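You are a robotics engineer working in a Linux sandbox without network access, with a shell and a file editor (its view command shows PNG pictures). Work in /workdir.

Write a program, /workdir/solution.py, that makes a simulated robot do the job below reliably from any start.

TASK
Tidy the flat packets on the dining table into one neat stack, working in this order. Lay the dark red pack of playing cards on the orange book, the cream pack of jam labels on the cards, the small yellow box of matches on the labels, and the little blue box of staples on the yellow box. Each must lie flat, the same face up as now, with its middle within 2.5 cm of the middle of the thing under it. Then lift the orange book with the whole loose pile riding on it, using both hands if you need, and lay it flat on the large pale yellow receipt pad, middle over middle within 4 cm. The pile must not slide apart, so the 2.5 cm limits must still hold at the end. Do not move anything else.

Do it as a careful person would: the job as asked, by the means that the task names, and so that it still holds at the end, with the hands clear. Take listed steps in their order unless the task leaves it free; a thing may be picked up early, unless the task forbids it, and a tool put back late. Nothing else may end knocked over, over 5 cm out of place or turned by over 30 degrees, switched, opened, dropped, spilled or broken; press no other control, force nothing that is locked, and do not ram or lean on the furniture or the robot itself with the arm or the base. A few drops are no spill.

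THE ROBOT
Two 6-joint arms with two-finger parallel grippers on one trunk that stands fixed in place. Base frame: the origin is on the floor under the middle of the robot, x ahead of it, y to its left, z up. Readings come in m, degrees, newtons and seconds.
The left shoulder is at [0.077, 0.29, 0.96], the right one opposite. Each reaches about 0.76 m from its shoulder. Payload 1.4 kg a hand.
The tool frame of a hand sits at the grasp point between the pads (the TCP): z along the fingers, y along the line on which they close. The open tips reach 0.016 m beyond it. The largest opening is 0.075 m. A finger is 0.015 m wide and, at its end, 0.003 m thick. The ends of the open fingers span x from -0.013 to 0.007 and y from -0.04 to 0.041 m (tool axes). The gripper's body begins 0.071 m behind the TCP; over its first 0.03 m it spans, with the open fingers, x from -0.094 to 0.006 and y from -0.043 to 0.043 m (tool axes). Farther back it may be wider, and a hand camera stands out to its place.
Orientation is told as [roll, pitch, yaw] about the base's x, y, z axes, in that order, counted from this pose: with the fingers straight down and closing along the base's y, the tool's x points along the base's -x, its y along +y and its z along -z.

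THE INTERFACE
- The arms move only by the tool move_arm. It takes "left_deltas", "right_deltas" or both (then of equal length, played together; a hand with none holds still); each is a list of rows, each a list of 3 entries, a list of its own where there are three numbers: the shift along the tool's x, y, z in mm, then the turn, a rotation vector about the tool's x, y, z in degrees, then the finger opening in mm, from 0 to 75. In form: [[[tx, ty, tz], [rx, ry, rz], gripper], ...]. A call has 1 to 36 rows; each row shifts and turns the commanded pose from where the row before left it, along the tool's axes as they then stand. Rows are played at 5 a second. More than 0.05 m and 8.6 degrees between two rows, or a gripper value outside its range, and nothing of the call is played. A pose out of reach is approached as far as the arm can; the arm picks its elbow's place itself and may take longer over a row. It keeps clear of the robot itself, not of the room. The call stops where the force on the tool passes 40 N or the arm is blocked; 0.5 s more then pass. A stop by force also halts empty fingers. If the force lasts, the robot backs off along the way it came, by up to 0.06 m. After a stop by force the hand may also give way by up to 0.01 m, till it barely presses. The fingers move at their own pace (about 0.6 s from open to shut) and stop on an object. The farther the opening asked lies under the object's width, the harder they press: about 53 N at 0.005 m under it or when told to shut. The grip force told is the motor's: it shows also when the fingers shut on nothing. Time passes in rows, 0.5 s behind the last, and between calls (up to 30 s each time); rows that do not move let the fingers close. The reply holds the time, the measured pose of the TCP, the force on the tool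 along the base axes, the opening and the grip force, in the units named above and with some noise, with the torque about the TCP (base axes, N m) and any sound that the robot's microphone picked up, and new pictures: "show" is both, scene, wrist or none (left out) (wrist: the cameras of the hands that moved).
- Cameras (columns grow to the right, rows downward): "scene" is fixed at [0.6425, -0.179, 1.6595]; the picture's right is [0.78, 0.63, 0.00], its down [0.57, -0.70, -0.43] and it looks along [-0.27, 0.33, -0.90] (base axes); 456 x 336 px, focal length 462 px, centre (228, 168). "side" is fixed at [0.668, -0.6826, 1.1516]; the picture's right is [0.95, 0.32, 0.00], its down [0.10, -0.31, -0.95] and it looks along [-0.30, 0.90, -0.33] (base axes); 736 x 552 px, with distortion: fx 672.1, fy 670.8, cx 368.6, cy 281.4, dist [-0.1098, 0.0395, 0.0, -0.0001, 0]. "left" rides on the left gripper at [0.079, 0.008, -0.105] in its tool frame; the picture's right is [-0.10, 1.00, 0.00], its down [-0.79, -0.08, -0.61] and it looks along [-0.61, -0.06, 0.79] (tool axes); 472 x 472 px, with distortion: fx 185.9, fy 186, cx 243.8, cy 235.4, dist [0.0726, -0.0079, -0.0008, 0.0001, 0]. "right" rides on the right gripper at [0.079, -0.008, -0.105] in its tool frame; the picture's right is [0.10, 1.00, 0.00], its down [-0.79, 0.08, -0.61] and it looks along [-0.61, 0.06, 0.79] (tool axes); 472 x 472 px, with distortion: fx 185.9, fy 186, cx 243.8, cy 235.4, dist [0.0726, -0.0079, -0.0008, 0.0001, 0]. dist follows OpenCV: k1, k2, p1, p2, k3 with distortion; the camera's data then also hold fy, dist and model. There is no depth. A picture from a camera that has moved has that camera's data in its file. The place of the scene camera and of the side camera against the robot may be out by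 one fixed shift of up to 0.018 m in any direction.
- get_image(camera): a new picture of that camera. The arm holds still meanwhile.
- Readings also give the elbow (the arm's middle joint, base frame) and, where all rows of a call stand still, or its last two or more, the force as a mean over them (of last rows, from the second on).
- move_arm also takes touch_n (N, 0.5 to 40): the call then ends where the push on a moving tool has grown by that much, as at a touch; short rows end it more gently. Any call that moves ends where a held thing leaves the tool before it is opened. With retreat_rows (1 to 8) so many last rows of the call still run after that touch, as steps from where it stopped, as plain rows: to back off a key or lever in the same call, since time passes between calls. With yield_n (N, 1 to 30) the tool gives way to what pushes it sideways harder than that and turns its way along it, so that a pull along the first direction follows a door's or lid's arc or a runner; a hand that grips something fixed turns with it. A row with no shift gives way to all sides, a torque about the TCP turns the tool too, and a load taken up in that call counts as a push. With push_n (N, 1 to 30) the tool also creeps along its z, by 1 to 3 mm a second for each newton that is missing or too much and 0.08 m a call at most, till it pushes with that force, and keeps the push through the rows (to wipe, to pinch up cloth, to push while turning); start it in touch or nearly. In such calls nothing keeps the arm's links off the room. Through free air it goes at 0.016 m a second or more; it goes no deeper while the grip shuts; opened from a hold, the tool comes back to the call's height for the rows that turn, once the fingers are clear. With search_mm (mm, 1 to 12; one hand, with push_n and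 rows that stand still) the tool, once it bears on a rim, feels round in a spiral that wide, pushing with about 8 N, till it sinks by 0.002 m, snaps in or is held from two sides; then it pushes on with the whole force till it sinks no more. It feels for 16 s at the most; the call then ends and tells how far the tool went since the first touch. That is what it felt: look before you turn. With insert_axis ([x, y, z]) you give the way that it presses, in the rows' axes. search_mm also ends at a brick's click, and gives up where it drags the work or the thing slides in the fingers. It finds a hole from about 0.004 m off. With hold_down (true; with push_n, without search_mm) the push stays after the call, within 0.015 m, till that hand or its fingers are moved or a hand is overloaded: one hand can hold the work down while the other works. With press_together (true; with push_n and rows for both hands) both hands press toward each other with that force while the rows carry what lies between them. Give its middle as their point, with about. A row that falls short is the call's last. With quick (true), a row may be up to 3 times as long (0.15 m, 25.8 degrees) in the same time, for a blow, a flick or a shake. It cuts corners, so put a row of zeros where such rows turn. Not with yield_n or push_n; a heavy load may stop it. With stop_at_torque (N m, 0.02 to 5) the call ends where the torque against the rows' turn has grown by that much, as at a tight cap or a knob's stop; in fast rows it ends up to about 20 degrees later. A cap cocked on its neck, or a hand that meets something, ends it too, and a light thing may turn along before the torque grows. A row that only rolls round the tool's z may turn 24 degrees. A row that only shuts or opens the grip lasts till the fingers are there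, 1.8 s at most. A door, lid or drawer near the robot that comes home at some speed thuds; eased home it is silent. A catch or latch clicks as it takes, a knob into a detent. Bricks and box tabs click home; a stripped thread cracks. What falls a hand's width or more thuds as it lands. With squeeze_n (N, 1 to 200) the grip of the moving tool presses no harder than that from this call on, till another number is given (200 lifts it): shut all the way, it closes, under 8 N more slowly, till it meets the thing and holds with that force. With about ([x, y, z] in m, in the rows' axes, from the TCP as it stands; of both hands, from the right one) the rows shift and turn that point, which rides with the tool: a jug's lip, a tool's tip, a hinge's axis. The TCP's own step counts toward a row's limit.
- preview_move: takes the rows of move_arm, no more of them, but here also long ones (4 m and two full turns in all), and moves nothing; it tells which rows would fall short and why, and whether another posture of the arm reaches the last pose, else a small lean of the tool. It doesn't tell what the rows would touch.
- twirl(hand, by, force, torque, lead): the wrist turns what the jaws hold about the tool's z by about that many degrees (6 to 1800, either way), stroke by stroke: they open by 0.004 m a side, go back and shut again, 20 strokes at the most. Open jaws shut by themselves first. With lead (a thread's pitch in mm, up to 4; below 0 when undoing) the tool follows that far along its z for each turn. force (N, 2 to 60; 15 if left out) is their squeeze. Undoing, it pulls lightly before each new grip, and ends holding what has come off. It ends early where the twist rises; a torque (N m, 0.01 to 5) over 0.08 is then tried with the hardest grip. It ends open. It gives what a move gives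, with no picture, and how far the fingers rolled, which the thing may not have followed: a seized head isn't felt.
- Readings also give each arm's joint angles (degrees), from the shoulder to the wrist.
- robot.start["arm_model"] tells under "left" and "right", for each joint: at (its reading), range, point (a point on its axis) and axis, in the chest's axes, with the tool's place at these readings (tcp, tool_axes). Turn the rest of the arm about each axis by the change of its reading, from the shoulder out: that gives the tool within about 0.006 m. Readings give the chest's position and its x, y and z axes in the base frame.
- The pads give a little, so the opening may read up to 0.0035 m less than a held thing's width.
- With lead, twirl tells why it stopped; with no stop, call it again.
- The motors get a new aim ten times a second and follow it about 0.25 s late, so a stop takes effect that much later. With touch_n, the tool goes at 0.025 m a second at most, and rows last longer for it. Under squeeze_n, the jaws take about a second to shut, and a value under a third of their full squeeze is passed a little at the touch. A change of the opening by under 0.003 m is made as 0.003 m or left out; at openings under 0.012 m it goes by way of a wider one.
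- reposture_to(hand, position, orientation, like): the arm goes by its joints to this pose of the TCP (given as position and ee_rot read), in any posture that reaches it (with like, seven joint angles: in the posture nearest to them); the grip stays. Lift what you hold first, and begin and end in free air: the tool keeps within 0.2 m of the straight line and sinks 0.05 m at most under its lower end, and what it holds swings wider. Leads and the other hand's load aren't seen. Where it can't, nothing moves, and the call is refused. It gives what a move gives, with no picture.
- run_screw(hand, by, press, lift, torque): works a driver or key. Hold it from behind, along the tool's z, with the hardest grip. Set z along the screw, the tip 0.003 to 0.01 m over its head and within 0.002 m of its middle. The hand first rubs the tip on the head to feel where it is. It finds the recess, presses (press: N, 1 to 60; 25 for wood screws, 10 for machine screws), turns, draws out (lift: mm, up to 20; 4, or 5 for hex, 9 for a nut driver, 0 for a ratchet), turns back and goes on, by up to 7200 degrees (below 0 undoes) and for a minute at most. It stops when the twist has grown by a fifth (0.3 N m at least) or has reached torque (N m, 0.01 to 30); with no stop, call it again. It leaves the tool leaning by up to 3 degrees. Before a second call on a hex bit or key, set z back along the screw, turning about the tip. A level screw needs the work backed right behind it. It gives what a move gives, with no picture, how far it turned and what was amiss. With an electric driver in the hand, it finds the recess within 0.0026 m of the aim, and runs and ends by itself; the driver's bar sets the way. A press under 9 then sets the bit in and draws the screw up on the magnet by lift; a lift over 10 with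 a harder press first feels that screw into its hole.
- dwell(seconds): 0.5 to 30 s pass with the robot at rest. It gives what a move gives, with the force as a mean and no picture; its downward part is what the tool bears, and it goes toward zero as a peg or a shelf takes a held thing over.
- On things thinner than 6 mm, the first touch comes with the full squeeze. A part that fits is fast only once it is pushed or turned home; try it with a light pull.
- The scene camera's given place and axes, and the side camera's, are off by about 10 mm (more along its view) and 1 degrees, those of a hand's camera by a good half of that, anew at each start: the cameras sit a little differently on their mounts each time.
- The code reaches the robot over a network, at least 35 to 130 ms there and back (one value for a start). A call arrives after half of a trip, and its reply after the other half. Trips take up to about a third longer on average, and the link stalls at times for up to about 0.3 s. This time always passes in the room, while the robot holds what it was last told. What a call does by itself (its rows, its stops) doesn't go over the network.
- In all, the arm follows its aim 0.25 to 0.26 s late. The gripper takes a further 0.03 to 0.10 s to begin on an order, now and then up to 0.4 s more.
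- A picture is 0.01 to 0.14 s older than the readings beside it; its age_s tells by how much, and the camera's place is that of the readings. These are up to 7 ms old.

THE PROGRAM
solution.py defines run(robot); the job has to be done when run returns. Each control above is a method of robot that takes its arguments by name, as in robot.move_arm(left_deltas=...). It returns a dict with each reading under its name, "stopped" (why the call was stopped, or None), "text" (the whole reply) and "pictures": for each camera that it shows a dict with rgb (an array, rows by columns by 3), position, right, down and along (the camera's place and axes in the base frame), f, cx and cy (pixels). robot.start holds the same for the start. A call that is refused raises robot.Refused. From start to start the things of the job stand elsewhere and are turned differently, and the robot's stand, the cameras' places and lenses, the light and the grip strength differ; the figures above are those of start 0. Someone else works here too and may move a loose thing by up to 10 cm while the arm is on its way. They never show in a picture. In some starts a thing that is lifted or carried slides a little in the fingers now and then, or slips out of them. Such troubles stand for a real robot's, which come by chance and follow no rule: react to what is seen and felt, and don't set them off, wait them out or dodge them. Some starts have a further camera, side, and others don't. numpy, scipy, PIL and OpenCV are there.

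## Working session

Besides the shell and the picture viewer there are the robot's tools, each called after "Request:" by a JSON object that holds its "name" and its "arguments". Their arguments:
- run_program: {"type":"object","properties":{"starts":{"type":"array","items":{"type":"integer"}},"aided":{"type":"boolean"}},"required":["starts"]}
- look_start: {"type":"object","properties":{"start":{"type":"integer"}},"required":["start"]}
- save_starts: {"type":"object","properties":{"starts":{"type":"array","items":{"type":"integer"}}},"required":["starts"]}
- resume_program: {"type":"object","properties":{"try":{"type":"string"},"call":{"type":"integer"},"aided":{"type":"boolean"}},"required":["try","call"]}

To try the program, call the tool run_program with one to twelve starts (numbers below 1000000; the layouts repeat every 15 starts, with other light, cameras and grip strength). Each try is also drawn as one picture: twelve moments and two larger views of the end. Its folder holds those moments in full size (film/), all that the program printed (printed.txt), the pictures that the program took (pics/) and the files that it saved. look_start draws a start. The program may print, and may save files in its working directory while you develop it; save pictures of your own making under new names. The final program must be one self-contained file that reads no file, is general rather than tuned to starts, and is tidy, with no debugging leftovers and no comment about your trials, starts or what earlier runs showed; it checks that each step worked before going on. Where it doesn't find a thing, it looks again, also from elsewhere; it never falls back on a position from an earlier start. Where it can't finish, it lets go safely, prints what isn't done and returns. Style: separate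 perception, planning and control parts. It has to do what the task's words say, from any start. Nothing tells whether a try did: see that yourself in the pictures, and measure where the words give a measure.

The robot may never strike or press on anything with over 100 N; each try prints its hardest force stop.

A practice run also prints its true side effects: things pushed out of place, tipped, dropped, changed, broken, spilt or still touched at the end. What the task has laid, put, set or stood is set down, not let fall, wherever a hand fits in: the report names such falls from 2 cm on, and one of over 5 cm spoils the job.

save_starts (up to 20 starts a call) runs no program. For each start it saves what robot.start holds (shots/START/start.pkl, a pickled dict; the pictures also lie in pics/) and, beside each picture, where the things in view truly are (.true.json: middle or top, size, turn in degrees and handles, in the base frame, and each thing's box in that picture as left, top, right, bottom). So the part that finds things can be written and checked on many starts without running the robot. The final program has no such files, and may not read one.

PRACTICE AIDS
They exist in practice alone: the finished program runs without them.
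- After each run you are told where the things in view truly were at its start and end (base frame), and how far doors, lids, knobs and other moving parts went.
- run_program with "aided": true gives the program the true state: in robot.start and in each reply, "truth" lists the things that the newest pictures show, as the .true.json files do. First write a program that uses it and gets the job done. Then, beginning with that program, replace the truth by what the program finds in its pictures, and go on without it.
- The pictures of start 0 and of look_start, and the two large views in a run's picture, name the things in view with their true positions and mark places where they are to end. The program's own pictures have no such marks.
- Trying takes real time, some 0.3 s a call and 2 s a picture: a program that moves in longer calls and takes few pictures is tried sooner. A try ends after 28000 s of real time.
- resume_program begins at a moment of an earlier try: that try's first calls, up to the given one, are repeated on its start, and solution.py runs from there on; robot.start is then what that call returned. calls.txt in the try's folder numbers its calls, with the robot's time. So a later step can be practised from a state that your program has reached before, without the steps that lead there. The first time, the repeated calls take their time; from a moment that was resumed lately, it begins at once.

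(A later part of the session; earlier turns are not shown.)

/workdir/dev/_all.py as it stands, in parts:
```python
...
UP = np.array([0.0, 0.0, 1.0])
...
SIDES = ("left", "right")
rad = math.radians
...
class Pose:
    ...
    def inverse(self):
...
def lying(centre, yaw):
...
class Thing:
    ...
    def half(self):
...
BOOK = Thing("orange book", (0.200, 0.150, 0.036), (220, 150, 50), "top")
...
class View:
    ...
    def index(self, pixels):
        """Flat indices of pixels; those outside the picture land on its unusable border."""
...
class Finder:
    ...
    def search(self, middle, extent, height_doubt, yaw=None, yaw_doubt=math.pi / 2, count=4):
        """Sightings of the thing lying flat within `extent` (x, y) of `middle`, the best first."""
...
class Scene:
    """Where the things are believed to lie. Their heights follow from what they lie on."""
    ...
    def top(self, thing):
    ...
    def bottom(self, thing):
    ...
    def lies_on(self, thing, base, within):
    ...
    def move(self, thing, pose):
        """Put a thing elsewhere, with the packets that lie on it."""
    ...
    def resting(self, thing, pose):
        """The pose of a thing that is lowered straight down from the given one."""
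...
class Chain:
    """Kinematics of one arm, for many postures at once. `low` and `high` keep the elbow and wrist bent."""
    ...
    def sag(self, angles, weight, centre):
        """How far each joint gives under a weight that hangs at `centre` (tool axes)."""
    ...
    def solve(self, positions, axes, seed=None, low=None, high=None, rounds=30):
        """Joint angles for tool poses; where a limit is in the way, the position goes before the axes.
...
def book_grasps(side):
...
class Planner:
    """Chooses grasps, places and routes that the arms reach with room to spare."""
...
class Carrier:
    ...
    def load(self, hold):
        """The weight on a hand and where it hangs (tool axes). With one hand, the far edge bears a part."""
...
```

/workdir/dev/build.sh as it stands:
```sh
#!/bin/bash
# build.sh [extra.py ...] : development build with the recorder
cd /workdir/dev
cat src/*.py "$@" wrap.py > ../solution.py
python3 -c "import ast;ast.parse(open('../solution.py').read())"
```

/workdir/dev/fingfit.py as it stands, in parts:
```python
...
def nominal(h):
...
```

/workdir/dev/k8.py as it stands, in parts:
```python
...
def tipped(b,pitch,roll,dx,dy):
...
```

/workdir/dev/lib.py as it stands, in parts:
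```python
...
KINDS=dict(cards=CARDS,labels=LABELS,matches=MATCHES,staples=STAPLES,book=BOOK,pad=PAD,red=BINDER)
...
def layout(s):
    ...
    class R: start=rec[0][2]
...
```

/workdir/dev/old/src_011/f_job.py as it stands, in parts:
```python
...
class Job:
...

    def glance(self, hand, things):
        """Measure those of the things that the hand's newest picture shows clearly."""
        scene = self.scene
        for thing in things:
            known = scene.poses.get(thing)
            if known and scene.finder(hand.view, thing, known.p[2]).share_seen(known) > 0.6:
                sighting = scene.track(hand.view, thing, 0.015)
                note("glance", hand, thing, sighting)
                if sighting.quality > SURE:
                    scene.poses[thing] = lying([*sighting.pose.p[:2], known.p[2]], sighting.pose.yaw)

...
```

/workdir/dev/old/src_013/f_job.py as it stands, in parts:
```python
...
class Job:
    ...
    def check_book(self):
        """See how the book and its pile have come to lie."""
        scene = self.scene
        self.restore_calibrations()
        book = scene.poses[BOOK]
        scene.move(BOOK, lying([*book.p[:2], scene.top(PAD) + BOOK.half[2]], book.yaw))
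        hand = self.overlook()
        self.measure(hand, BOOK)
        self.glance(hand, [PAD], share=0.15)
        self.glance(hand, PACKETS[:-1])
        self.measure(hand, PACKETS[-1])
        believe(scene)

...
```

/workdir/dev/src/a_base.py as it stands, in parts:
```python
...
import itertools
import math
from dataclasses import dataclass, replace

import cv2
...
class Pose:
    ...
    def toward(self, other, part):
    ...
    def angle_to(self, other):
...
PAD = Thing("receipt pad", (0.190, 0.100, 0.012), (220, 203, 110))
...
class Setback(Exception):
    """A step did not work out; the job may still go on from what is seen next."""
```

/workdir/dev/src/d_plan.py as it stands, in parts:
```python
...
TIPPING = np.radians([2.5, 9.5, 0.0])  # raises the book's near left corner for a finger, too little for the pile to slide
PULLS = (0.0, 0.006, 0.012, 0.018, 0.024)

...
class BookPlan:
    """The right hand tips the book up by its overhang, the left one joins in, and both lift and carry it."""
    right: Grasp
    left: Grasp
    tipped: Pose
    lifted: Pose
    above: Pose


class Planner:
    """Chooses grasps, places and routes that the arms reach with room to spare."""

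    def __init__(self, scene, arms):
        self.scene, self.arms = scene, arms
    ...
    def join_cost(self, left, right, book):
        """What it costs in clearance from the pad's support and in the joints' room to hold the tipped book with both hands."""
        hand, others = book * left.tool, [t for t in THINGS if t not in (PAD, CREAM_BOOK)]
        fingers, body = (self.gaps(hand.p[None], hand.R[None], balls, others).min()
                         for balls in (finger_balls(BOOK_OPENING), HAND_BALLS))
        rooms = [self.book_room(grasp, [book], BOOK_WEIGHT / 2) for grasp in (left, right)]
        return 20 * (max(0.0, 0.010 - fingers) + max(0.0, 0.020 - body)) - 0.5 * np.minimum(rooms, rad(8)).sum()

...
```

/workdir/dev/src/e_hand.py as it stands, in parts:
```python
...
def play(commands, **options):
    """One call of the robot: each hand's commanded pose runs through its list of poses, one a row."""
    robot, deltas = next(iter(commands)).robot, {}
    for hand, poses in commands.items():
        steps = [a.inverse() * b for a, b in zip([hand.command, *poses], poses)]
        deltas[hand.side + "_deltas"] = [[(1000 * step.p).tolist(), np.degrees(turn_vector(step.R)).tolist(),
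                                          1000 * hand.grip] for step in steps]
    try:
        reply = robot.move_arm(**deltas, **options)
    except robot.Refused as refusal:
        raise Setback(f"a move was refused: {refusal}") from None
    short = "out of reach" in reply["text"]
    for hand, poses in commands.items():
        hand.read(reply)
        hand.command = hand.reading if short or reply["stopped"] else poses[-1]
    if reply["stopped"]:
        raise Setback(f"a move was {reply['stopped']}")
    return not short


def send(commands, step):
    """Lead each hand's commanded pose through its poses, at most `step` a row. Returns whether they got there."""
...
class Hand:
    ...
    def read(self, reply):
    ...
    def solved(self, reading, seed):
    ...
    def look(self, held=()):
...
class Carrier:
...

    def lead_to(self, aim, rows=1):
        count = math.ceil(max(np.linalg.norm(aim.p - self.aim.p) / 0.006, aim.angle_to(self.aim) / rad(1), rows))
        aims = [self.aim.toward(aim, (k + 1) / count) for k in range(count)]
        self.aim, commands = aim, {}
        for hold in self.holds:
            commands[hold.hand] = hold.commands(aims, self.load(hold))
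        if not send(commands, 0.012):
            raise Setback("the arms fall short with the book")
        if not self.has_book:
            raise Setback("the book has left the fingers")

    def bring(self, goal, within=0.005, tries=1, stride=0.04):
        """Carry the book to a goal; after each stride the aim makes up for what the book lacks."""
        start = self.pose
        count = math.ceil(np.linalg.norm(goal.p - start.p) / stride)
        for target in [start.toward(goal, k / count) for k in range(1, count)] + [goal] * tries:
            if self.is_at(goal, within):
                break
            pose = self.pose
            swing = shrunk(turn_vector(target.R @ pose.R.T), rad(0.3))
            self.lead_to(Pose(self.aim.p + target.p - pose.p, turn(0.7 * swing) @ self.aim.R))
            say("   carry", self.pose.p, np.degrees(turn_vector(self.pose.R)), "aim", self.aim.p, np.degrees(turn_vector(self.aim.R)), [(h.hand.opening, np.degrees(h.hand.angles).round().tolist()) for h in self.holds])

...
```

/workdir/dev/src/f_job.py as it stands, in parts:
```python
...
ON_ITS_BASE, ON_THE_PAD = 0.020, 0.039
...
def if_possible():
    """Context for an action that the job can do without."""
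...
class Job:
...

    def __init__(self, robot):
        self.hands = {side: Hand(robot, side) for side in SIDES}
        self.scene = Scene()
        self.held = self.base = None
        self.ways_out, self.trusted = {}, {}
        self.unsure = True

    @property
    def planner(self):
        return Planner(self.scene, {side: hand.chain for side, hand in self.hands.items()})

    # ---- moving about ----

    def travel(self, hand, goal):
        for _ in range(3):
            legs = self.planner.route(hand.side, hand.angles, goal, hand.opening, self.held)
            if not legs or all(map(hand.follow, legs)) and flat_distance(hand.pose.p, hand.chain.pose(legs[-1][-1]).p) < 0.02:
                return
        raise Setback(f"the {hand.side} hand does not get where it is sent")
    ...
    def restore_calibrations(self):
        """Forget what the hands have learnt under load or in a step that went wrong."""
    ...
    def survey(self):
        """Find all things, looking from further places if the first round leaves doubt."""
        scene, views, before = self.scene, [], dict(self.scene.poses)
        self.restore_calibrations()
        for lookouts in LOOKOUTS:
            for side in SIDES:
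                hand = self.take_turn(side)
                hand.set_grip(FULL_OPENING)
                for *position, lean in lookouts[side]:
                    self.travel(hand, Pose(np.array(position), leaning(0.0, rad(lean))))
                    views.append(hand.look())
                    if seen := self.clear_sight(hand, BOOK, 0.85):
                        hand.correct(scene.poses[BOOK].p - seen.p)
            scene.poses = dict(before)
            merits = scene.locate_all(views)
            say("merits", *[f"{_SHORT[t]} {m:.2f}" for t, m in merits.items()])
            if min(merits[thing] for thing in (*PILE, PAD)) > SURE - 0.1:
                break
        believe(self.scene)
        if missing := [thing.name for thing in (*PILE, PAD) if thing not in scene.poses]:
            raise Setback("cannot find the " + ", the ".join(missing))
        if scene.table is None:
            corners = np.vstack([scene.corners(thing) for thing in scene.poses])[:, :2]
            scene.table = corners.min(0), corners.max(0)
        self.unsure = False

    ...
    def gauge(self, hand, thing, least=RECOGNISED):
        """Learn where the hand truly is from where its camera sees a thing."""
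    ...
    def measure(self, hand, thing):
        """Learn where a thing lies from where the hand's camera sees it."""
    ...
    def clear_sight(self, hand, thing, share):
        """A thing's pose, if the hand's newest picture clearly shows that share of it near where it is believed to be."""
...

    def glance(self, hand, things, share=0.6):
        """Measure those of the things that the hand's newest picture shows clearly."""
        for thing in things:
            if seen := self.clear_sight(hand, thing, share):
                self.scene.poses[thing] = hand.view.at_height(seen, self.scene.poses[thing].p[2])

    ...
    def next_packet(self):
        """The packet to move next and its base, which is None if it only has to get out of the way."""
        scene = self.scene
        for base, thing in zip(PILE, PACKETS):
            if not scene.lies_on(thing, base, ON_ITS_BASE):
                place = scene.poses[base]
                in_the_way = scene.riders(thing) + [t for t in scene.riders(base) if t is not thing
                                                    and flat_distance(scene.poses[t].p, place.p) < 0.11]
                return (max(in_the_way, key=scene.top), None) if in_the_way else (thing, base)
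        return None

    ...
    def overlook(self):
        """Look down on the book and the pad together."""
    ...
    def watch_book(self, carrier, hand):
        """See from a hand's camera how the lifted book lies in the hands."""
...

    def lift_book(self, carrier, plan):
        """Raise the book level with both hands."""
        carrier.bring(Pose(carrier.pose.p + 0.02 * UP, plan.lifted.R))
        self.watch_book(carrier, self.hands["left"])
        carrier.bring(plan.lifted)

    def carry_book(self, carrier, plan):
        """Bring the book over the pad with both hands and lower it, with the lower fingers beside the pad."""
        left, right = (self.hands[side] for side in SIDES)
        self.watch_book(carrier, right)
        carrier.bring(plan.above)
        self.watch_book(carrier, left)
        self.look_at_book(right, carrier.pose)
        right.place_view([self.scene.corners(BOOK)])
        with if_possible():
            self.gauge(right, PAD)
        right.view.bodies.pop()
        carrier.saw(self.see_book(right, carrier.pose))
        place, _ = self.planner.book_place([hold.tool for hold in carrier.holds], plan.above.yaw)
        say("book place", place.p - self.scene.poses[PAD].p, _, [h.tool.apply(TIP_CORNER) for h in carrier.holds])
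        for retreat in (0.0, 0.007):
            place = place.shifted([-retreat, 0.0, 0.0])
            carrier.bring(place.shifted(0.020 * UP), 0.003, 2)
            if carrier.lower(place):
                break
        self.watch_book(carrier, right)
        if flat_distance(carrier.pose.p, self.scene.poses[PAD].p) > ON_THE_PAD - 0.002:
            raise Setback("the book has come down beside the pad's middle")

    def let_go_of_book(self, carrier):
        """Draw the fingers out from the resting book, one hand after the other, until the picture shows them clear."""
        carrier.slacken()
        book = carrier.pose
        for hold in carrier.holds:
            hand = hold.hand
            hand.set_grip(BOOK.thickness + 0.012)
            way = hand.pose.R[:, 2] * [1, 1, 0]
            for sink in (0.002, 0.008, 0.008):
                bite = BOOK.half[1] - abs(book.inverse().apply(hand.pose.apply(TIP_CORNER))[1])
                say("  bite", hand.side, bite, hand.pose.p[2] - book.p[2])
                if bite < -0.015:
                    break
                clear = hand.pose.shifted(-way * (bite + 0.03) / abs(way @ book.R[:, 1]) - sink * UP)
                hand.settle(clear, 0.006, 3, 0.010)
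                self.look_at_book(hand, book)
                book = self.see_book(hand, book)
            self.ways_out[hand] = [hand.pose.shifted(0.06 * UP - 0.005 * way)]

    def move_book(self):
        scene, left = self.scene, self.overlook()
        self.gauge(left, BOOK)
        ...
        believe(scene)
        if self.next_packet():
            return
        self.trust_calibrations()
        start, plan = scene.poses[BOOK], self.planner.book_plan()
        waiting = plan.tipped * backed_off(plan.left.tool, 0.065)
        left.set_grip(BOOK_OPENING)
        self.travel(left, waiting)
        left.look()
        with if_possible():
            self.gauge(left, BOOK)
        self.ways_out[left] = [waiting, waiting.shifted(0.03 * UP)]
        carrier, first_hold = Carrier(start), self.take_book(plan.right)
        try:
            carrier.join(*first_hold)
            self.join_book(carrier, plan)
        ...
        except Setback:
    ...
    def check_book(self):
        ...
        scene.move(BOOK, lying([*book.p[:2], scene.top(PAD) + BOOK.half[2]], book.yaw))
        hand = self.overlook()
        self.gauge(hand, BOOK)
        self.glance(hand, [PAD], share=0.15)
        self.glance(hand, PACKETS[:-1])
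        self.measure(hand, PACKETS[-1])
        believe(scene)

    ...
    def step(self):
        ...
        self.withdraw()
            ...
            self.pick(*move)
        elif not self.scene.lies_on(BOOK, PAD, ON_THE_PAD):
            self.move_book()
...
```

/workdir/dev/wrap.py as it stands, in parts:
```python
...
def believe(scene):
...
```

```bash
cd /workdir/dev; cat > k11.py <<'EOF'
from lib import *
for s in (0,1,8):
    d,_=load(s); P=layout(s); P['cons']=lying(P['cons'].p,0); sc=Scene(); sc.poses={KINDS[k]:p for k,p in P.items()}
    pl=Planner(sc,{side:Chain(d,side) for side in SIDES})
    start=sc.poses[BOOK]
    def ang(grasp,pose):
        chain=pl.arms[grasp.side]; tool=pose*grasp.tool
        a,miss,_=chain.solve(tool.p[None],tool.R[None],np.radians([0, 65, 95, -75, 30, 90]), chain.low - rad(20), chain.high + rad(20))
        return np.degrees(a-chain.sag(a,6,grasp.tool.inverse().p))[0].round().astype(int)
    print('layout',s)
    for x in (0.545,0.551,0.56,0.57,0.59):
      for z in (0.846,0.893):
        pose=lying([x,start.p[1],z],0)
        print(x,z,'R',[ (round(math.degrees(math.atan2(g.tool.R[1,2],g.tool.R[0,2]))),ang(g,pose)[3:5].tolist()) for g in list(book_grasps('right'))[4::3]],'L',[ (round(math.degrees(math.atan2(g.tool.R[1,2],g.tool.R[0,2]))),ang(g,pose)[3].item()) for g in list(book_grasps('left'))[1:6]])
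EOF
OMP_NUM_THREADS=1 python3 k11.py
```

```text
layout 0
0.545 0.846 R [(66, [-93, 28]), (70, [-89, 23]), (75, [-86, 18])] L [(-59, -98), (-56, -100), (-53, -102), (-50, -104), (-47, -106)]
0.545 0.893 R [(66, [-87, 28]), (70, [-83, 23]), (75, [-80, 18])] L [(-59, -92), (-56, -94), (-53, -95), (-50, -97), (-47, -99)]
0.551 0.846 R [(66, [-91, 28]), (70, [-88, 23]), (75, [-84, 18])] L [(-59, -97), (-56, -99), (-53, -101), (-50, -103), (-47, -105)]
0.551 0.893 R [(66, [-85, 28]), (70, [-82, 23]), (75, [-79, 18])] L [(-59, -91), (-56, -93), (-53, -94), (-50, -96), (-47, -98)]
0.56 0.846 R [(66, [-90, 28]), (70, [-86, 23]), (75, [-83, 18])] L [(-59, -95), (-56, -97), (-53, -99), (-50, -101), (-47, -103)]
0.56 0.893 R [(66, [-84, 28]), (70, [-81, 23]), (75, [-77, 18])] L [(-59, -89), (-56, -91), (-53, -93), (-50, -94), (-47, -96)]
0.57 0.846 R [(66, [-88, 28]), (70, [-84, 23]), (75, [-81, 18])] L [(-59, -93), (-56, -95), (-53, -97), (-50, -99), (-47, -101)]
0.57 0.893 R [(66, [-82, 28]), (70, [-79, 23]), (75, [-75, 18])] L [(-59, -87), (-56, -89), (-53, -91), (-50, -93), (-47, -94)]
0.59 0.846 R [(66, [-83, 27]), (70, [-80, 23]), (75, [-76, 18])] L [(-59, -89), (-56, -91), (-53, -93), (-50, -95), (-47, -97)]
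0.59 0.893 R [(66, [-78, 27]), (70, [-75, 23]), (75, [-72, 18])] L [(-59, -84), (-56, -85), (-53, -87), (-50, -89), (-47, -91)]
layout 1
0.545 0.846 R [(66, [-92, 21]), (70, [-88, 16]), (75, [-85, 12])] L [(-59, -95), (-56, -97), (-53, -99), (-50, -101), (-47, -102)]
0.545 0.893 R [(66, [-86, 21]), (70, [-82, 16]), (75, [-79, 12])] L [(-59, -89), (-56, -91), (-53, -93), (-50, -94), (-47, -95)]
0.551 0.846 R [(66, [-91, 21]), (70, [-87, 16]), (75, [-84, 12])] L [(-59, -94), (-56, -96), (-53, -98), (-50, -99), (-47, -101)]
0.551 0.893 R [(66, [-85, 21]), (70, [-81, 16]), (75, [-78, 12])] L [(-59, -88), (-56, -90), (-53, -92), (-50, -93), (-47, -94)]
0.56 0.846 R [(66, [-89, 21]), (70, [-85, 16]), (75, [-82, 12])] L [(-59, -92), (-56, -94), (-53, -96), (-50, -98), (-47, -99)]
0.56 0.893 R [(66, [-83, 21]), (70, [-80, 16]), (75, [-76, 12])] L [(-59, -87), (-56, -88), (-53, -90), (-50, -92), (-47, -93)]
0.57 0.846 R [(66, [-87, 21]), (70, [-83, 16]), (75, [-80, 12])] L [(-59, -91), (-56, -92), (-53, -94), (-50, -96), (-47, -97)]
0.57 0.893 R [(66, [-81, 21]), (70, [-78, 16]), (75, [-75, 12])] L [(-59, -85), (-56, -87), (-53, -88), (-50, -90), (-47, -91)]
0.59 0.846 R [(66, [-83, 21]), (70, [-79, 16]), (75, [-76, 12])] L [(-59, -87), (-56, -89), (-53, -90), (-50, -92), (-47, -94)]
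0.59 0.893 R [(66, [-77, 21]), (70, [-74, 16]), (75, [-71, 12])] L [(-59, -81), (-56, -83), (-53, -85), (-50, -86), (-47, -88)]
layout 8
0.545 0.846 R [(66, [-90, 14]), (70, [-86, 9]), (75, [-83, 5])] L [(-59, -91), (-56, -93), (-53, -95), (-50, -96), (-47, -97)]
0.545 0.893 R [(66, [-84, 14]), (70, [-80, 9]), (75, [-77, 5])] L [(-59, -86), (-56, -87), (-53, -89), (-50, -90), (-47, -91)]
0.551 0.846 R [(66, [-88, 14]), (70, [-85, 9]), (75, [-82, 5])] L [(-59, -90), (-56, -92), (-53, -94), (-50, -95), (-47, -96)]
0.551 0.893 R [(66, [-83, 14]), (70, [-79, 9]), (75, [-76, 5])] L [(-59, -85), (-56, -86), (-53, -88), (-50, -89), (-47, -90)]
0.56 0.846 R [(66, [-87, 14]), (70, [-83, 10]), (75, [-80, 5])] L [(-59, -89), (-56, -90), (-53, -92), (-50, -93), (-47, -95)]
0.56 0.893 R [(66, [-81, 14]), (70, [-78, 10]), (75, [-75, 5])] L [(-59, -83), (-56, -85), (-53, -86), (-50, -88), (-47, -89)]
0.57 0.846 R [(66, [-85, 14]), (70, [-81, 10]), (75, [-78, 6])] L [(-59, -87), (-56, -89), (-53, -90), (-50, -92), (-47, -93)]
0.57 0.893 R [(66, [-79, 14]), (70, [-76, 10]), (75, [-73, 6])] L [(-59, -82), (-56, -83), (-53, -85), (-50, -86), (-47, -87)]
0.59 0.846 R [(66, [-81, 15]), (70, [-77, 10]), (75, [-74, 6])] L [(-59, -83), (-56, -85), (-53, -86), (-50, -88), (-47, -89)]
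0.59 0.893 R [(66, [-76, 15]), (70, [-72, 10]), (75, [-69, 6])] L [(-59, -78), (-56, -80), (-53, -81), (-50, -83), (-47, -84)]
```

```bash
cd /workdir/dev; python3 - <<'EOF'
p='src/a_base.py'; s=open(p).read()
s=s.replace("import math\n","import math\nimport re\n")
open(p,'w').write(s)

p='src/e_hand.py'; s=open(p).read()
s=s.replace('''    short = "out of reach" in reply["text"]
    for hand, poses in commands.items():
        hand.read(reply)
        hand.command = hand.reading if short or reply["stopped"] else poses[-1]
''','''    short = re.search(r"out of reach\\D*(\\d+)", reply["text"])
    for hand, poses in commands.items():
        hand.read(reply)
        if reply["stopped"]:
            hand.command = hand.reading
        else:
            hand.command = hand.within_reach(poses[:int(short[1])][-1]) if short else poses[-1]
''')
s=s.replace('''    @property
    def chain(self):
        return self.calibration.chain
''','''    def within_reach(self, command):
        return self.nominal.pose(np.clip(self.solved(command, self.angles), *self.nominal.limits))

    @property
    def chain(self):
        return self.calibration.chain
''')
old=s[s.index("    def lead_to(self"):s.index("    def bring(self")]
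new='''    def command(self, aim, rows):
        count = math.ceil(max(np.linalg.norm(aim.p - self.aim.p) / 0.006, aim.angle_to(self.aim) / rad(1), rows))
        aims = [self.aim.toward(aim, (k + 1) / count) for k in range(count)]
        commands = {hold.hand: hold.commands(aims, self.load(hold)) for hold in self.holds}
        ends = {hand: poses[-1:] for hand, poses in commands.items()}
        if not any(send(attempt, 0.012) for attempt in (commands, ends, ends)):
            raise Setback("the arms fall short with the book")

    def lead_to(self, aim, rows=1):
        try:
            self.command(aim, rows)
        except Setback:
            self.command(self.aim, 1)  # a stop takes the lead out of the commands
            raise
        self.aim = aim
        if not self.has_book:
            raise Setback("the book has left the fingers")

'''
s=s.replace(old,new)
open(p,'w').write(s)

p='src/d_plan.py'; s=open(p).read()
s=s.replace("PULLS = (0.0, 0.006, 0.012, 0.018, 0.024)","PULLS = (0.006, 0.012, 0.018, 0.024, 0.030)")
s=s.replace("max(0.0, 0.010 - fingers) + max(0.0, 0.020 - body)","max(0.0, 0.016 - fingers) + max(0.0, 0.024 - body)")
s=s.replace('''    """The right hand tips the book up by its overhang, the left one joins in, and both lift and carry it."""
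    right: Grasp
    left: Grasp
    tipped: Pose
    lifted: Pose
    above: Pose
''','''    """The right hand tips the book up by its overhang, the left one joins in, and both lift and carry it."""
    right: Grasp
    left: Grasp
    tipped: Pose
    lifted: Pose
    above: Pose

    @property
    def raised(self):
        """Straight over the tipped book, and only as level as the wrists allow so near to the trunk."""
        return Pose(np.array([*self.tipped.p[:2], self.lifted.p[2]]), self.tipped.toward(self.lifted, 0.6).R)
''')
open(p,'w').write(s)

p='src/f_job.py'; s=open(p).read()
old=s[s.index("    def lift_book(self"):s.index("    def carry_book(self")]
new='''    def lift_book(self, carrier, plan):
        """Raise the book with both hands, and level it."""
        carrier.bring(plan.tipped.toward(plan.raised, 0.35))
        self.watch_book(carrier, self.hands["left"])
        carrier.bring(plan.raised, 0.008, 2, 0.025)
        carrier.bring(plan.lifted)

'''
s=s.replace(old,new)
s=s.replace('''        left.look()
        with if_possible():
            self.gauge(left, BOOK)
''','''        left.look()
''')
s=s.replace('''        self.gauge(hand, BOOK)
        self.glance(hand, [PAD], share=0.15)
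''','''        self.measure(hand, BOOK)
''')
s=s.replace('''    def glance(self, hand, things, share=0.6):''','''    def glance(self, hand, things):''').replace("if seen := self.clear_sight(hand, thing, share):\n                self.scene.poses","if seen := self.clear_sight(hand, thing, 0.6):\n                self.scene.poses")
s=s.replace("elif not self.scene.lies_on(BOOK, PAD, ON_THE_PAD):","elif self.scene.bottom(BOOK) < self.scene.bottom(PAD):")
open(p,'w').write(s)
EOF
OMP_NUM_THREADS=1 python3 k6.py; grep -h "out of reach" -r ../runs/*/calls.txt | head -3; python3 - <<'EOF'
import pickle,glob,re,collections
c=collections.Counter()
for f in glob.glob('/workdir/runs/01*/rec.pkl'):
    for n,k,o in pickle.load(open(f,'rb'))[1:-1]:
        for l in o['text'].split('\n'):
            if 'reach' in l or 'short' in l or 'stopped' in l: c[re.sub(r'[\d.]+','N',l)]+=1
for k,v in c.most_common(): print(v,k)
EOF
```

```text
book plan rooms 1.557 [-1, 0] pull [-0.025 -0.001  0.018] headings [75, -56] yaw -7.0 offset [-0.022 -0.006  0.064]
1.0111703872680664
book plan rooms 3.89 [1, 2] pull [-0.025 -0.001  0.018] headings [74, -56] yaw -7.0 offset [-0.022 -0.006  0.064]
1.2081952095031738
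book plan rooms 3.645 [2, 5] pull [-0.025 -0.001  0.018] headings [69, -56] yaw -7.0 offset [-0.02  -0.006  0.064]
0.8604898452758789
5 stopped in row N (right hand): the held thing left the tool; the commanded pose is now the measured one
5 stopped in row N (right hand): the force on the tool passed its limit at N N (the readings are from after the stop); the commanded pose is now the measured one
4 left hand out of reach, approached as far as the arm can: row N (row N: joint N at its end (N is at the shoulder); short by N m and N degrees)
1 right hand out of reach, approached as far as the arm can: row N (row N: the arm can't take that pose from this posture; short by N m and N degrees)
1 stopped in row N (left hand): the held thing left the tool; the commanded pose is now the measured one
1 stopped in row N (left hand): the arm was blocked (hand on something outside); the commanded pose is now the measured one
```

```bash
cd /workdir/dev; python3 - <<'EOF'
p='src/e_hand.py'; s=open(p).read()
s=s.replace('''            self.command(self.aim, 1)  # a stop takes the lead out of the commands
''','''            if self.has_book:
                self.command(self.aim, 1)  # a stop takes the lead out of the commands
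''')
open(p,'w').write(s)
p='src/f_job.py'; s=open(p).read()
s=s.replace('''0.06 * UP - 0.005 * way)]

''','''0.06 * UP - 0.005 * way)]
        self.scene.move(BOOK, self.scene.resting(BOOK, book))

''')
old=s[s.index('''        scene = self.scene
        self.restore_calibrations()
        book = scene'''):s.index("        hand = self.overlook()\n        self.measure(hand, BOOK)")]
s=s.replace(old,"        self.restore_calibrations()\n")
s=s.replace('''PACKETS[-1])
        believe(scene)''','''PACKETS[-1])
        believe(self.scene)''')
s=s.replace("elif self.scene.bottom(BOOK) < self.scene.bottom(PAD):","elif self.scene.top(BOOK) < self.scene.top(PAD) + BOOK.half[2]:")
open(p,'w').write(s)
EOF
sed -n '/def let_go_of_book/,/# ---- the order/p' src/f_job.py; ./build.sh
```

```text
    def let_go_of_book(self, carrier):
        """Draw the fingers out from the resting book, one hand after the other, until the picture shows them clear."""
        carrier.slacken()
        book = carrier.pose
        for hold in carrier.holds:
            hand = hold.hand
            hand.set_grip(BOOK.thickness + 0.012)
            way = hand.pose.R[:, 2] * [1, 1, 0]
            for sink in (0.002, 0.008, 0.008):
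                bite = BOOK.half[1] - abs(book.inverse().apply(hand.pose.apply(TIP_CORNER))[1])
                say("  bite", hand.side, bite, hand.pose.p[2] - book.p[2])
                if bite < -0.015:
                    break
                clear = hand.pose.shifted(-way * (bite + 0.03) / abs(way @ book.R[:, 1]) - sink * UP)
                hand.settle(clear, 0.006, 3, 0.010)
                self.look_at_book(hand, book)
                book = self.see_book(hand, book)
            self.ways_out[hand] = [hand.pose.shifted(0.06 * UP - 0.005 * way)]
        self.scene.move(BOOK, self.scene.resting(BOOK, book))

    def move_book(self):
        scene, left = self.scene, self.overlook()
        self.gauge(left, BOOK)
        self.measure(left, PAD)
        self.glance(left, [CREAM_BOOK, *PACKETS])
        believe(scene)
        if self.next_packet():
            return
        self.trust_calibrations()
        start, plan = scene.poses[BOOK], self.planner.book_plan()
        waiting = plan.tipped * backed_off(plan.left.tool, 0.065)
        left.set_grip(BOOK_OPENING)
        self.travel(left, waiting)
        left.look()
        self.ways_out[left] = [waiting, waiting.shifted(0.03 * UP)]
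        carrier, first_hold = Carrier(start), self.take_book(plan.right)
        try:
            carrier.join(*first_hold)
            self.join_book(carrier, plan)
            for stage in (self.lift_book, self.carry_book):
                persist(lambda: stage(carrier, plan), lambda: carrier.has_book)
        except Setback:
            with if_possible():
                if len(carrier.holds) == 1:
                    left.settle(waiting, 0.006, 2)
                    carrier.bring(start.toward(plan.tipped, 0.2))
                carrier.lower(scene.resting(BOOK, carrier.pose))
            raise
        finally:
            self.let_go_of_book(carrier)
        self.withdraw()
        self.check_book()

    def check_book(self):
        """See how the book and its pile have come to lie."""
        self.restore_calibrations()
        hand = self.overlook()
        self.measure(hand, BOOK)
        self.glance(hand, PACKETS[:-1])
        self.measure(hand, PACKETS[-1])
        believe(self.scene)

    # ---- the order of work ----
```

Request:
{"name": "run_program", "arguments": {"starts": [14,6,7,9,10,23], "aided": true}}

```text
start 14: the program ran to its end; ended at 593 s after 360 calls; force stops 0; side effects: none; picture: runs/019_start14/film.png
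truly, at the start (base frame, m): pack of playing cards middle [0.415, 0.237, 0.758], turned 180.0 degrees; confitures cookery book middle [0.57, -0.14, 0.808], turned 90.0 degrees; pack of jam labels middle [0.363, -0.293, 0.754], turned 95.0 degrees; box of matches middle [0.407, 0.028, 0.76], turned 169.0 degrees; box of staples middle [0.367, -0.146, 0.757], turned 99.0 degrees; pad of rent receipts middle [0.64, 0.08, 0.829], turned 180.0 degrees; pains cookery book middle [0.57, -0.11, 0.77], turned 90.0 degrees; black lead middle [0.578, -0.428, 0.752]; teaspoon middle [0.64, 0.508, 0.754], turned -100.0 degrees
truly, at the end (base frame, m): pack of playing cards middle [0.619, 0.079, 0.879], turned -95.0 degrees; confitures cookery book middle [0.622, 0.077, 0.853], turned 4.0 degrees; pack of jam labels middle [0.619, 0.079, 0.891], turned 175.0 degrees; box of matches middle [0.619, 0.079, 0.905], turned 176.0 degrees; box of staples middle [0.619, 0.079, 0.923], turned -4.0 degrees; pad of rent receipts middle [0.64, 0.08, 0.829], turned 180.0 degrees; black lead middle [0.578, -0.428, 0.752]; laptop lid middle [0.618, -0.549, 0.776], turned to -0.0 degrees (shut 0.0, open 130.0); black laptop middle [0.618, -0.555, 0.76], turned -3.0 degrees; teaspoon middle [0.64, 0.508, 0.754], turned -100.0 degrees
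truly, parts that move: laptop lid turns from 0 (shut) to 130 (open) degrees: -0 at the start, -0 to -0 on the way, -0 at the end; torch button slides from 0 (shut) to 2 (open) mm: -0 at the start, -0 to -0 on the way, -0 at the end; red display book cover turns from 0 (shut) to 170 (open) degrees: -0 at the start, -0 to -0 on the way, -0 at the end; torch crank turns from 0 (shut) to 360 (open) degrees: 0 at the start, 0 to 0 on the way, 0 at the end
Done: the book lies on the pad with its pile.

start 6: the program ran to its end; ended at 490 s after 308 calls; force stops 0; side effects: none; picture: runs/019_start6/film.png
truly, at the start (base frame, m): pack of playing cards middle [0.353, 0.319, 0.758], turned 180.0 degrees; confitures cookery book middle [0.57, -0.09, 0.808], turned 90.0 degrees; pack of jam labels middle [0.411, -0.17, 0.754], turned -113.0 degrees; box of matches middle [0.378, 0.021, 0.76], turned 24.0 degrees; box of staples middle [0.403, -0.061, 0.757], turned 25.0 degrees; pad of rent receipts middle [0.64, 0.13, 0.829], turned 180.0 degrees; pains cookery book middle [0.57, -0.06, 0.77], turned 90.0 degrees; conserves cookery book middle [0.64, 0.13, 0.803], turned 92.0 degrees; red display book cover middle [0.63, 0.156, 0.782], turned to -0.0 degrees (shut 0.0, open 170.0); red display book middle [0.63, 0.148, 0.765], turned -90.0 degrees; black lead middle [0.578, -0.378, 0.752]
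truly, at the end (base frame, m): pack of playing cards middle [0.612, 0.121, 0.879], turned 53.0 degrees; confitures cookery book middle [0.614, 0.121, 0.853], turned 5.0 degrees; pack of jam labels middle [0.612, 0.123, 0.891], turned 143.0 degrees; box of matches middle [0.61, 0.126, 0.905], turned -36.0 degrees; box of staples middle [0.614, 0.126, 0.923], turned -34.0 degrees; pad of rent receipts middle [0.64, 0.13, 0.829], turned 180.0 degrees; black lead middle [0.578, -0.378, 0.752]; laptop lid middle [0.618, -0.499, 0.776], turned to -0.0 degrees (shut 0.0, open 130.0); black laptop middle [0.618, -0.505, 0.76], turned -3.0 degrees; teaspoon middle [0.64, 0.558, 0.754], turned -100.0 degrees; torch button middle [0.649, 0.36, 0.77], slid to -0.0 (shut 0.0, open 0.002)
truly, parts that move: red display book cover turns from 0 (shut) to 170 (open) degrees: -0 at the start, -0 to -0 on the way, -0 at the end; laptop lid turns from 0 (shut) to 130 (open) degrees: -0 at the start, -0 to -0 on the way, -0 at the end; torch button slides from 0 (shut) to 2 (open) mm: -0 at the start, -0 to -0 on the way, -0 at the end; torch crank turns from 0 (shut) to 360 (open) degrees: 0 at the start, 0 to 0 on the way, 0 at the end
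Done: the book lies on the pad with its pile.

start 7: the program ran to its end; ended at 493 s after 305 calls; force stops 0; side effects: none; picture: runs/019_start7/film.png
truly, at the start (base frame, m): pack of playing cards middle [0.356, 0.352, 0.758], turned 180.0 degrees; confitures cookery book middle [0.57, -0.04, 0.808], turned 90.0 degrees; pack of jam labels middle [0.452, -0.176, 0.754], turned -180.0 degrees; box of matches middle [0.406, 0.206, 0.76], turned 35.0 degrees; box of staples middle [0.351, 0.007, 0.757], turned -69.0 degrees; pad of rent receipts middle [0.64, 0.18, 0.829], turned 180.0 degrees; pains cookery book middle [0.57, -0.01, 0.77], turned 90.0 degrees; conserves cookery book middle [0.64, 0.18, 0.803], turned 92.0 degrees; red display book cover middle [0.63, 0.206, 0.782], turned to -0.0 degrees (shut 0.0, open 170.0); red display book middle [0.63, 0.198, 0.765], turned -90.0 degrees; black lead middle [0.578, -0.328, 0.752]
truly, at the end (base frame, m): pack of playing cards middle [0.619, 0.171, 0.879], turned 68.0 degrees; confitures cookery book middle [0.621, 0.176, 0.853], turned 6.0 degrees; pack of jam labels middle [0.619, 0.173, 0.891], turned 158.0 degrees; box of matches middle [0.62, 0.174, 0.905], turned -21.0 degrees; box of staples middle [0.62, 0.173, 0.923], turned 160.0 degrees; pad of rent receipts middle [0.64, 0.18, 0.829], turned 180.0 degrees; laptop lid middle [0.618, -0.449, 0.776], turned to -0.0 degrees (shut 0.0, open 130.0); black lead middle [0.578, -0.328, 0.752]; black laptop middle [0.618, -0.455, 0.76], turned -3.0 degrees; torch button middle [0.649, 0.41, 0.77], slid to -0.0 (shut 0.0, open 0.002); teaspoon middle [0.64, 0.608, 0.754], turned -100.0 degrees
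truly, parts that move: red display book cover turns from 0 (shut) to 170 (open) degrees: -0 at the start, -0 to -0 on the way, -0 at the end; laptop lid turns from 0 (shut) to 130 (open) degrees: -0 at the start, -0 to -0 on the way, -0 at the end; torch button slides from 0 (shut) to 2 (open) mm: -0 at the start, -0 to -0 on the way, -0 at the end; torch crank turns from 0 (shut) to 360 (open) degrees: 0 at the start, 0 to 0 on the way, 0 at the end
Done: the book lies on the pad with its pile.

start 9: the program ran to its end; ended at 581 s after 378 calls; force stops 0; side effects: none; picture: runs/019_start9/film.png
truly, at the start (base frame, m): pack of playing cards middle [0.367, 0.277, 0.758], turned 180.0 degrees; confitures cookery book middle [0.57, -0.09, 0.808], turned 90.0 degrees; pack of jam labels middle [0.419, -0.213, 0.754], turned 0.0 degrees; box of matches middle [0.409, 0.084, 0.76], turned -69.0 degrees; box of staples middle [0.422, -0.014, 0.757], turned 80.0 degrees; pad of rent receipts middle [0.64, 0.13, 0.829], turned 180.0 degrees; pains cookery book middle [0.57, -0.06, 0.77], turned 90.0 degrees; conserves cookery book middle [0.64, 0.13, 0.803], turned 92.0 degrees; red display book cover middle [0.63, 0.156, 0.782], turned to -0.0 degrees (shut 0.0, open 170.0); red display book middle [0.63, 0.148, 0.765], turned -90.0 degrees; black lead middle [0.578, -0.378, 0.752]
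truly, at the end (base frame, m): pack of playing cards middle [0.622, 0.12, 0.879], turned 83.0 degrees; confitures cookery book middle [0.624, 0.12, 0.853], turned 13.0 degrees; pack of jam labels middle [0.622, 0.122, 0.891], turned -8.0 degrees; box of matches middle [0.624, 0.121, 0.905], turned -7.0 degrees; box of staples middle [0.625, 0.12, 0.923], turned -6.0 degrees; pad of rent receipts middle [0.64, 0.13, 0.829], turned 180.0 degrees; black lead middle [0.578, -0.378, 0.752]; laptop lid middle [0.618, -0.499, 0.776], turned to -0.0 degrees (shut 0.0, open 130.0); black laptop middle [0.618, -0.505, 0.76], turned -3.0 degrees; teaspoon middle [0.64, 0.558, 0.754], turned -100.0 degrees; torch button middle [0.649, 0.36, 0.77], slid to -0.0 (shut 0.0, open 0.002)
truly, parts that move: red display book cover turns from 0 (shut) to 170 (open) degrees: -0 at the start, -0 to -0 on the way, -0 at the end; laptop lid turns from 0 (shut) to 130 (open) degrees: -0 at the start, -0 to -0 on the way, -0 at the end; torch button slides from 0 (shut) to 2 (open) mm: -0 at the start, -0 to -0 on the way, -0 at the end; torch crank turns from 0 (shut) to 360 (open) degrees: 0 at the start, 0 to 0 on the way, 0 at the end
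Done: the book lies on the pad with its pile.

start 10: the program ran to its end; ended at 491 s after 311 calls; force stops 0; side effects: none; picture: runs/019_start10/film.png
truly, at the start (base frame, m): pack of playing cards middle [0.422, 0.309, 0.758], turned 180.0 degrees; confitures cookery book middle [0.57, -0.09, 0.808], turned 90.0 degrees; pack of jam labels middle [0.476, -0.243, 0.754], turned 8.0 degrees; box of matches middle [0.353, 0.148, 0.76], turned -93.0 degrees; box of staples middle [0.417, -0.073, 0.757], turned 67.0 degrees; pad of rent receipts middle [0.64, 0.13, 0.829], turned 180.0 degrees; red display book cover middle [0.63, 0.156, 0.782], turned to -0.0 degrees (shut 0.0, open 170.0); conserves cookery book middle [0.64, 0.13, 0.803], turned 92.0 degrees; pains cookery book middle [0.57, -0.06, 0.77], turned 90.0 degrees; red display book middle [0.63, 0.148, 0.765], turned -90.0 degrees; torch button middle [0.649, 0.36, 0.77], slid to -0.0 (shut 0.0, open 0.002); black lead middle [0.578, -0.378, 0.752]; wind-up torch middle [0.68, 0.388, 0.77], turned -90.0 degrees; torch crank middle [0.712, 0.41, 0.819], turned to 0.0 degrees (shut 0.0, open 360.0)
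truly, at the end (base frame, m): pack of playing cards middle [0.612, 0.118, 0.879], turned 67.0 degrees; confitures cookery book middle [0.616, 0.117, 0.853], turned 10.0 degrees; pack of jam labels middle [0.612, 0.119, 0.891], turned -22.0 degrees; box of matches middle [0.614, 0.119, 0.905], turned 158.0 degrees; box of staples middle [0.612, 0.122, 0.923], turned -21.0 degrees; pad of rent receipts middle [0.64, 0.13, 0.829], turned -180.0 degrees; black lead middle [0.578, -0.378, 0.752]; laptop lid middle [0.618, -0.499, 0.776], turned to -0.0 degrees (shut 0.0, open 130.0); black laptop middle [0.618, -0.505, 0.76], turned -3.0 degrees; teaspoon middle [0.64, 0.558, 0.754], turned -100.0 degrees; torch button middle [0.649, 0.36, 0.77], slid to -0.0 (shut 0.0, open 0.002)
truly, parts that move: red display book cover turns from 0 (shut) to 170 (open) degrees: -0 at the start, -0 to -0 on the way, -0 at the end; torch button slides from 0 (shut) to 2 (open) mm: -0 at the start, -0 to -0 on the way, -0 at the end; torch crank turns from 0 (shut) to 360 (open) degrees: 0 at the start, 0 to 0 on the way, 0 at the end; laptop lid turns from 0 (shut) to 130 (open) degrees: -0 at the start, -0 to -0 on the way, -0 at the end
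Done: the book lies on the pad with its pile.

start 23: the program ran to its end; ended at 524 s after 348 calls; force stops 0; side effects: none; picture: runs/019_start23/film.png
truly, at the start (base frame, m): pack of playing cards middle [0.425, 0.257, 0.758], turned 180.0 degrees; confitures cookery book middle [0.57, -0.14, 0.808], turned 90.0 degrees; pack of jam labels middle [0.389, -0.272, 0.754], turned 3.0 degrees; box of matches middle [0.393, 0.012, 0.76], turned 175.0 degrees; box of staples middle [0.384, -0.186, 0.757], turned 82.0 degrees; pad of rent receipts middle [0.64, 0.08, 0.829], turned 180.0 degrees; pains cookery book middle [0.57, -0.11, 0.77], turned 90.0 degrees; black lead middle [0.578, -0.428, 0.752]; conserves cookery book middle [0.64, 0.08, 0.803], turned 92.0 degrees; red display book cover middle [0.63, 0.106, 0.782], turned to -0.0 degrees (shut 0.0, open 170.0); red display book middle [0.63, 0.098, 0.765], turned -90.0 degrees
truly, at the end (base frame, m): pack of playing cards middle [0.615, 0.084, 0.879], turned -93.0 degrees; confitures cookery book middle [0.616, 0.085, 0.853], turned -3.0 degrees; pack of jam labels middle [0.616, 0.087, 0.891], turned -3.0 degrees; box of matches middle [0.615, 0.085, 0.905], turned 176.0 degrees; box of staples middle [0.615, 0.087, 0.923], turned -4.0 degrees; pad of rent receipts middle [0.64, 0.08, 0.829], turned 180.0 degrees; black lead middle [0.578, -0.428, 0.752]; laptop lid middle [0.618, -0.549, 0.776], turned to -0.0 degrees (shut 0.0, open 130.0); black laptop middle [0.618, -0.555, 0.76], turned -3.0 degrees; teaspoon middle [0.64, 0.508, 0.754], turned -100.0 degrees
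truly, parts that move: red display book cover turns from 0 (shut) to 170 (open) degrees: -0 at the start, -0 to -0 on the way, -0 at the end; laptop lid turns from 0 (shut) to 130 (open) degrees: -0 at the start, -0 to -0 on the way, -0 at the end; torch button slides from 0 (shut) to 2 (open) mm: -0 at the start, -0 to -0 on the way, -0 at the end; torch crank turns from 0 (shut) to 360 (open) degrees: 0 at the start, 0 to 0 on the way, 0 at the end
Done: the book lies on the pad with its pile.
```

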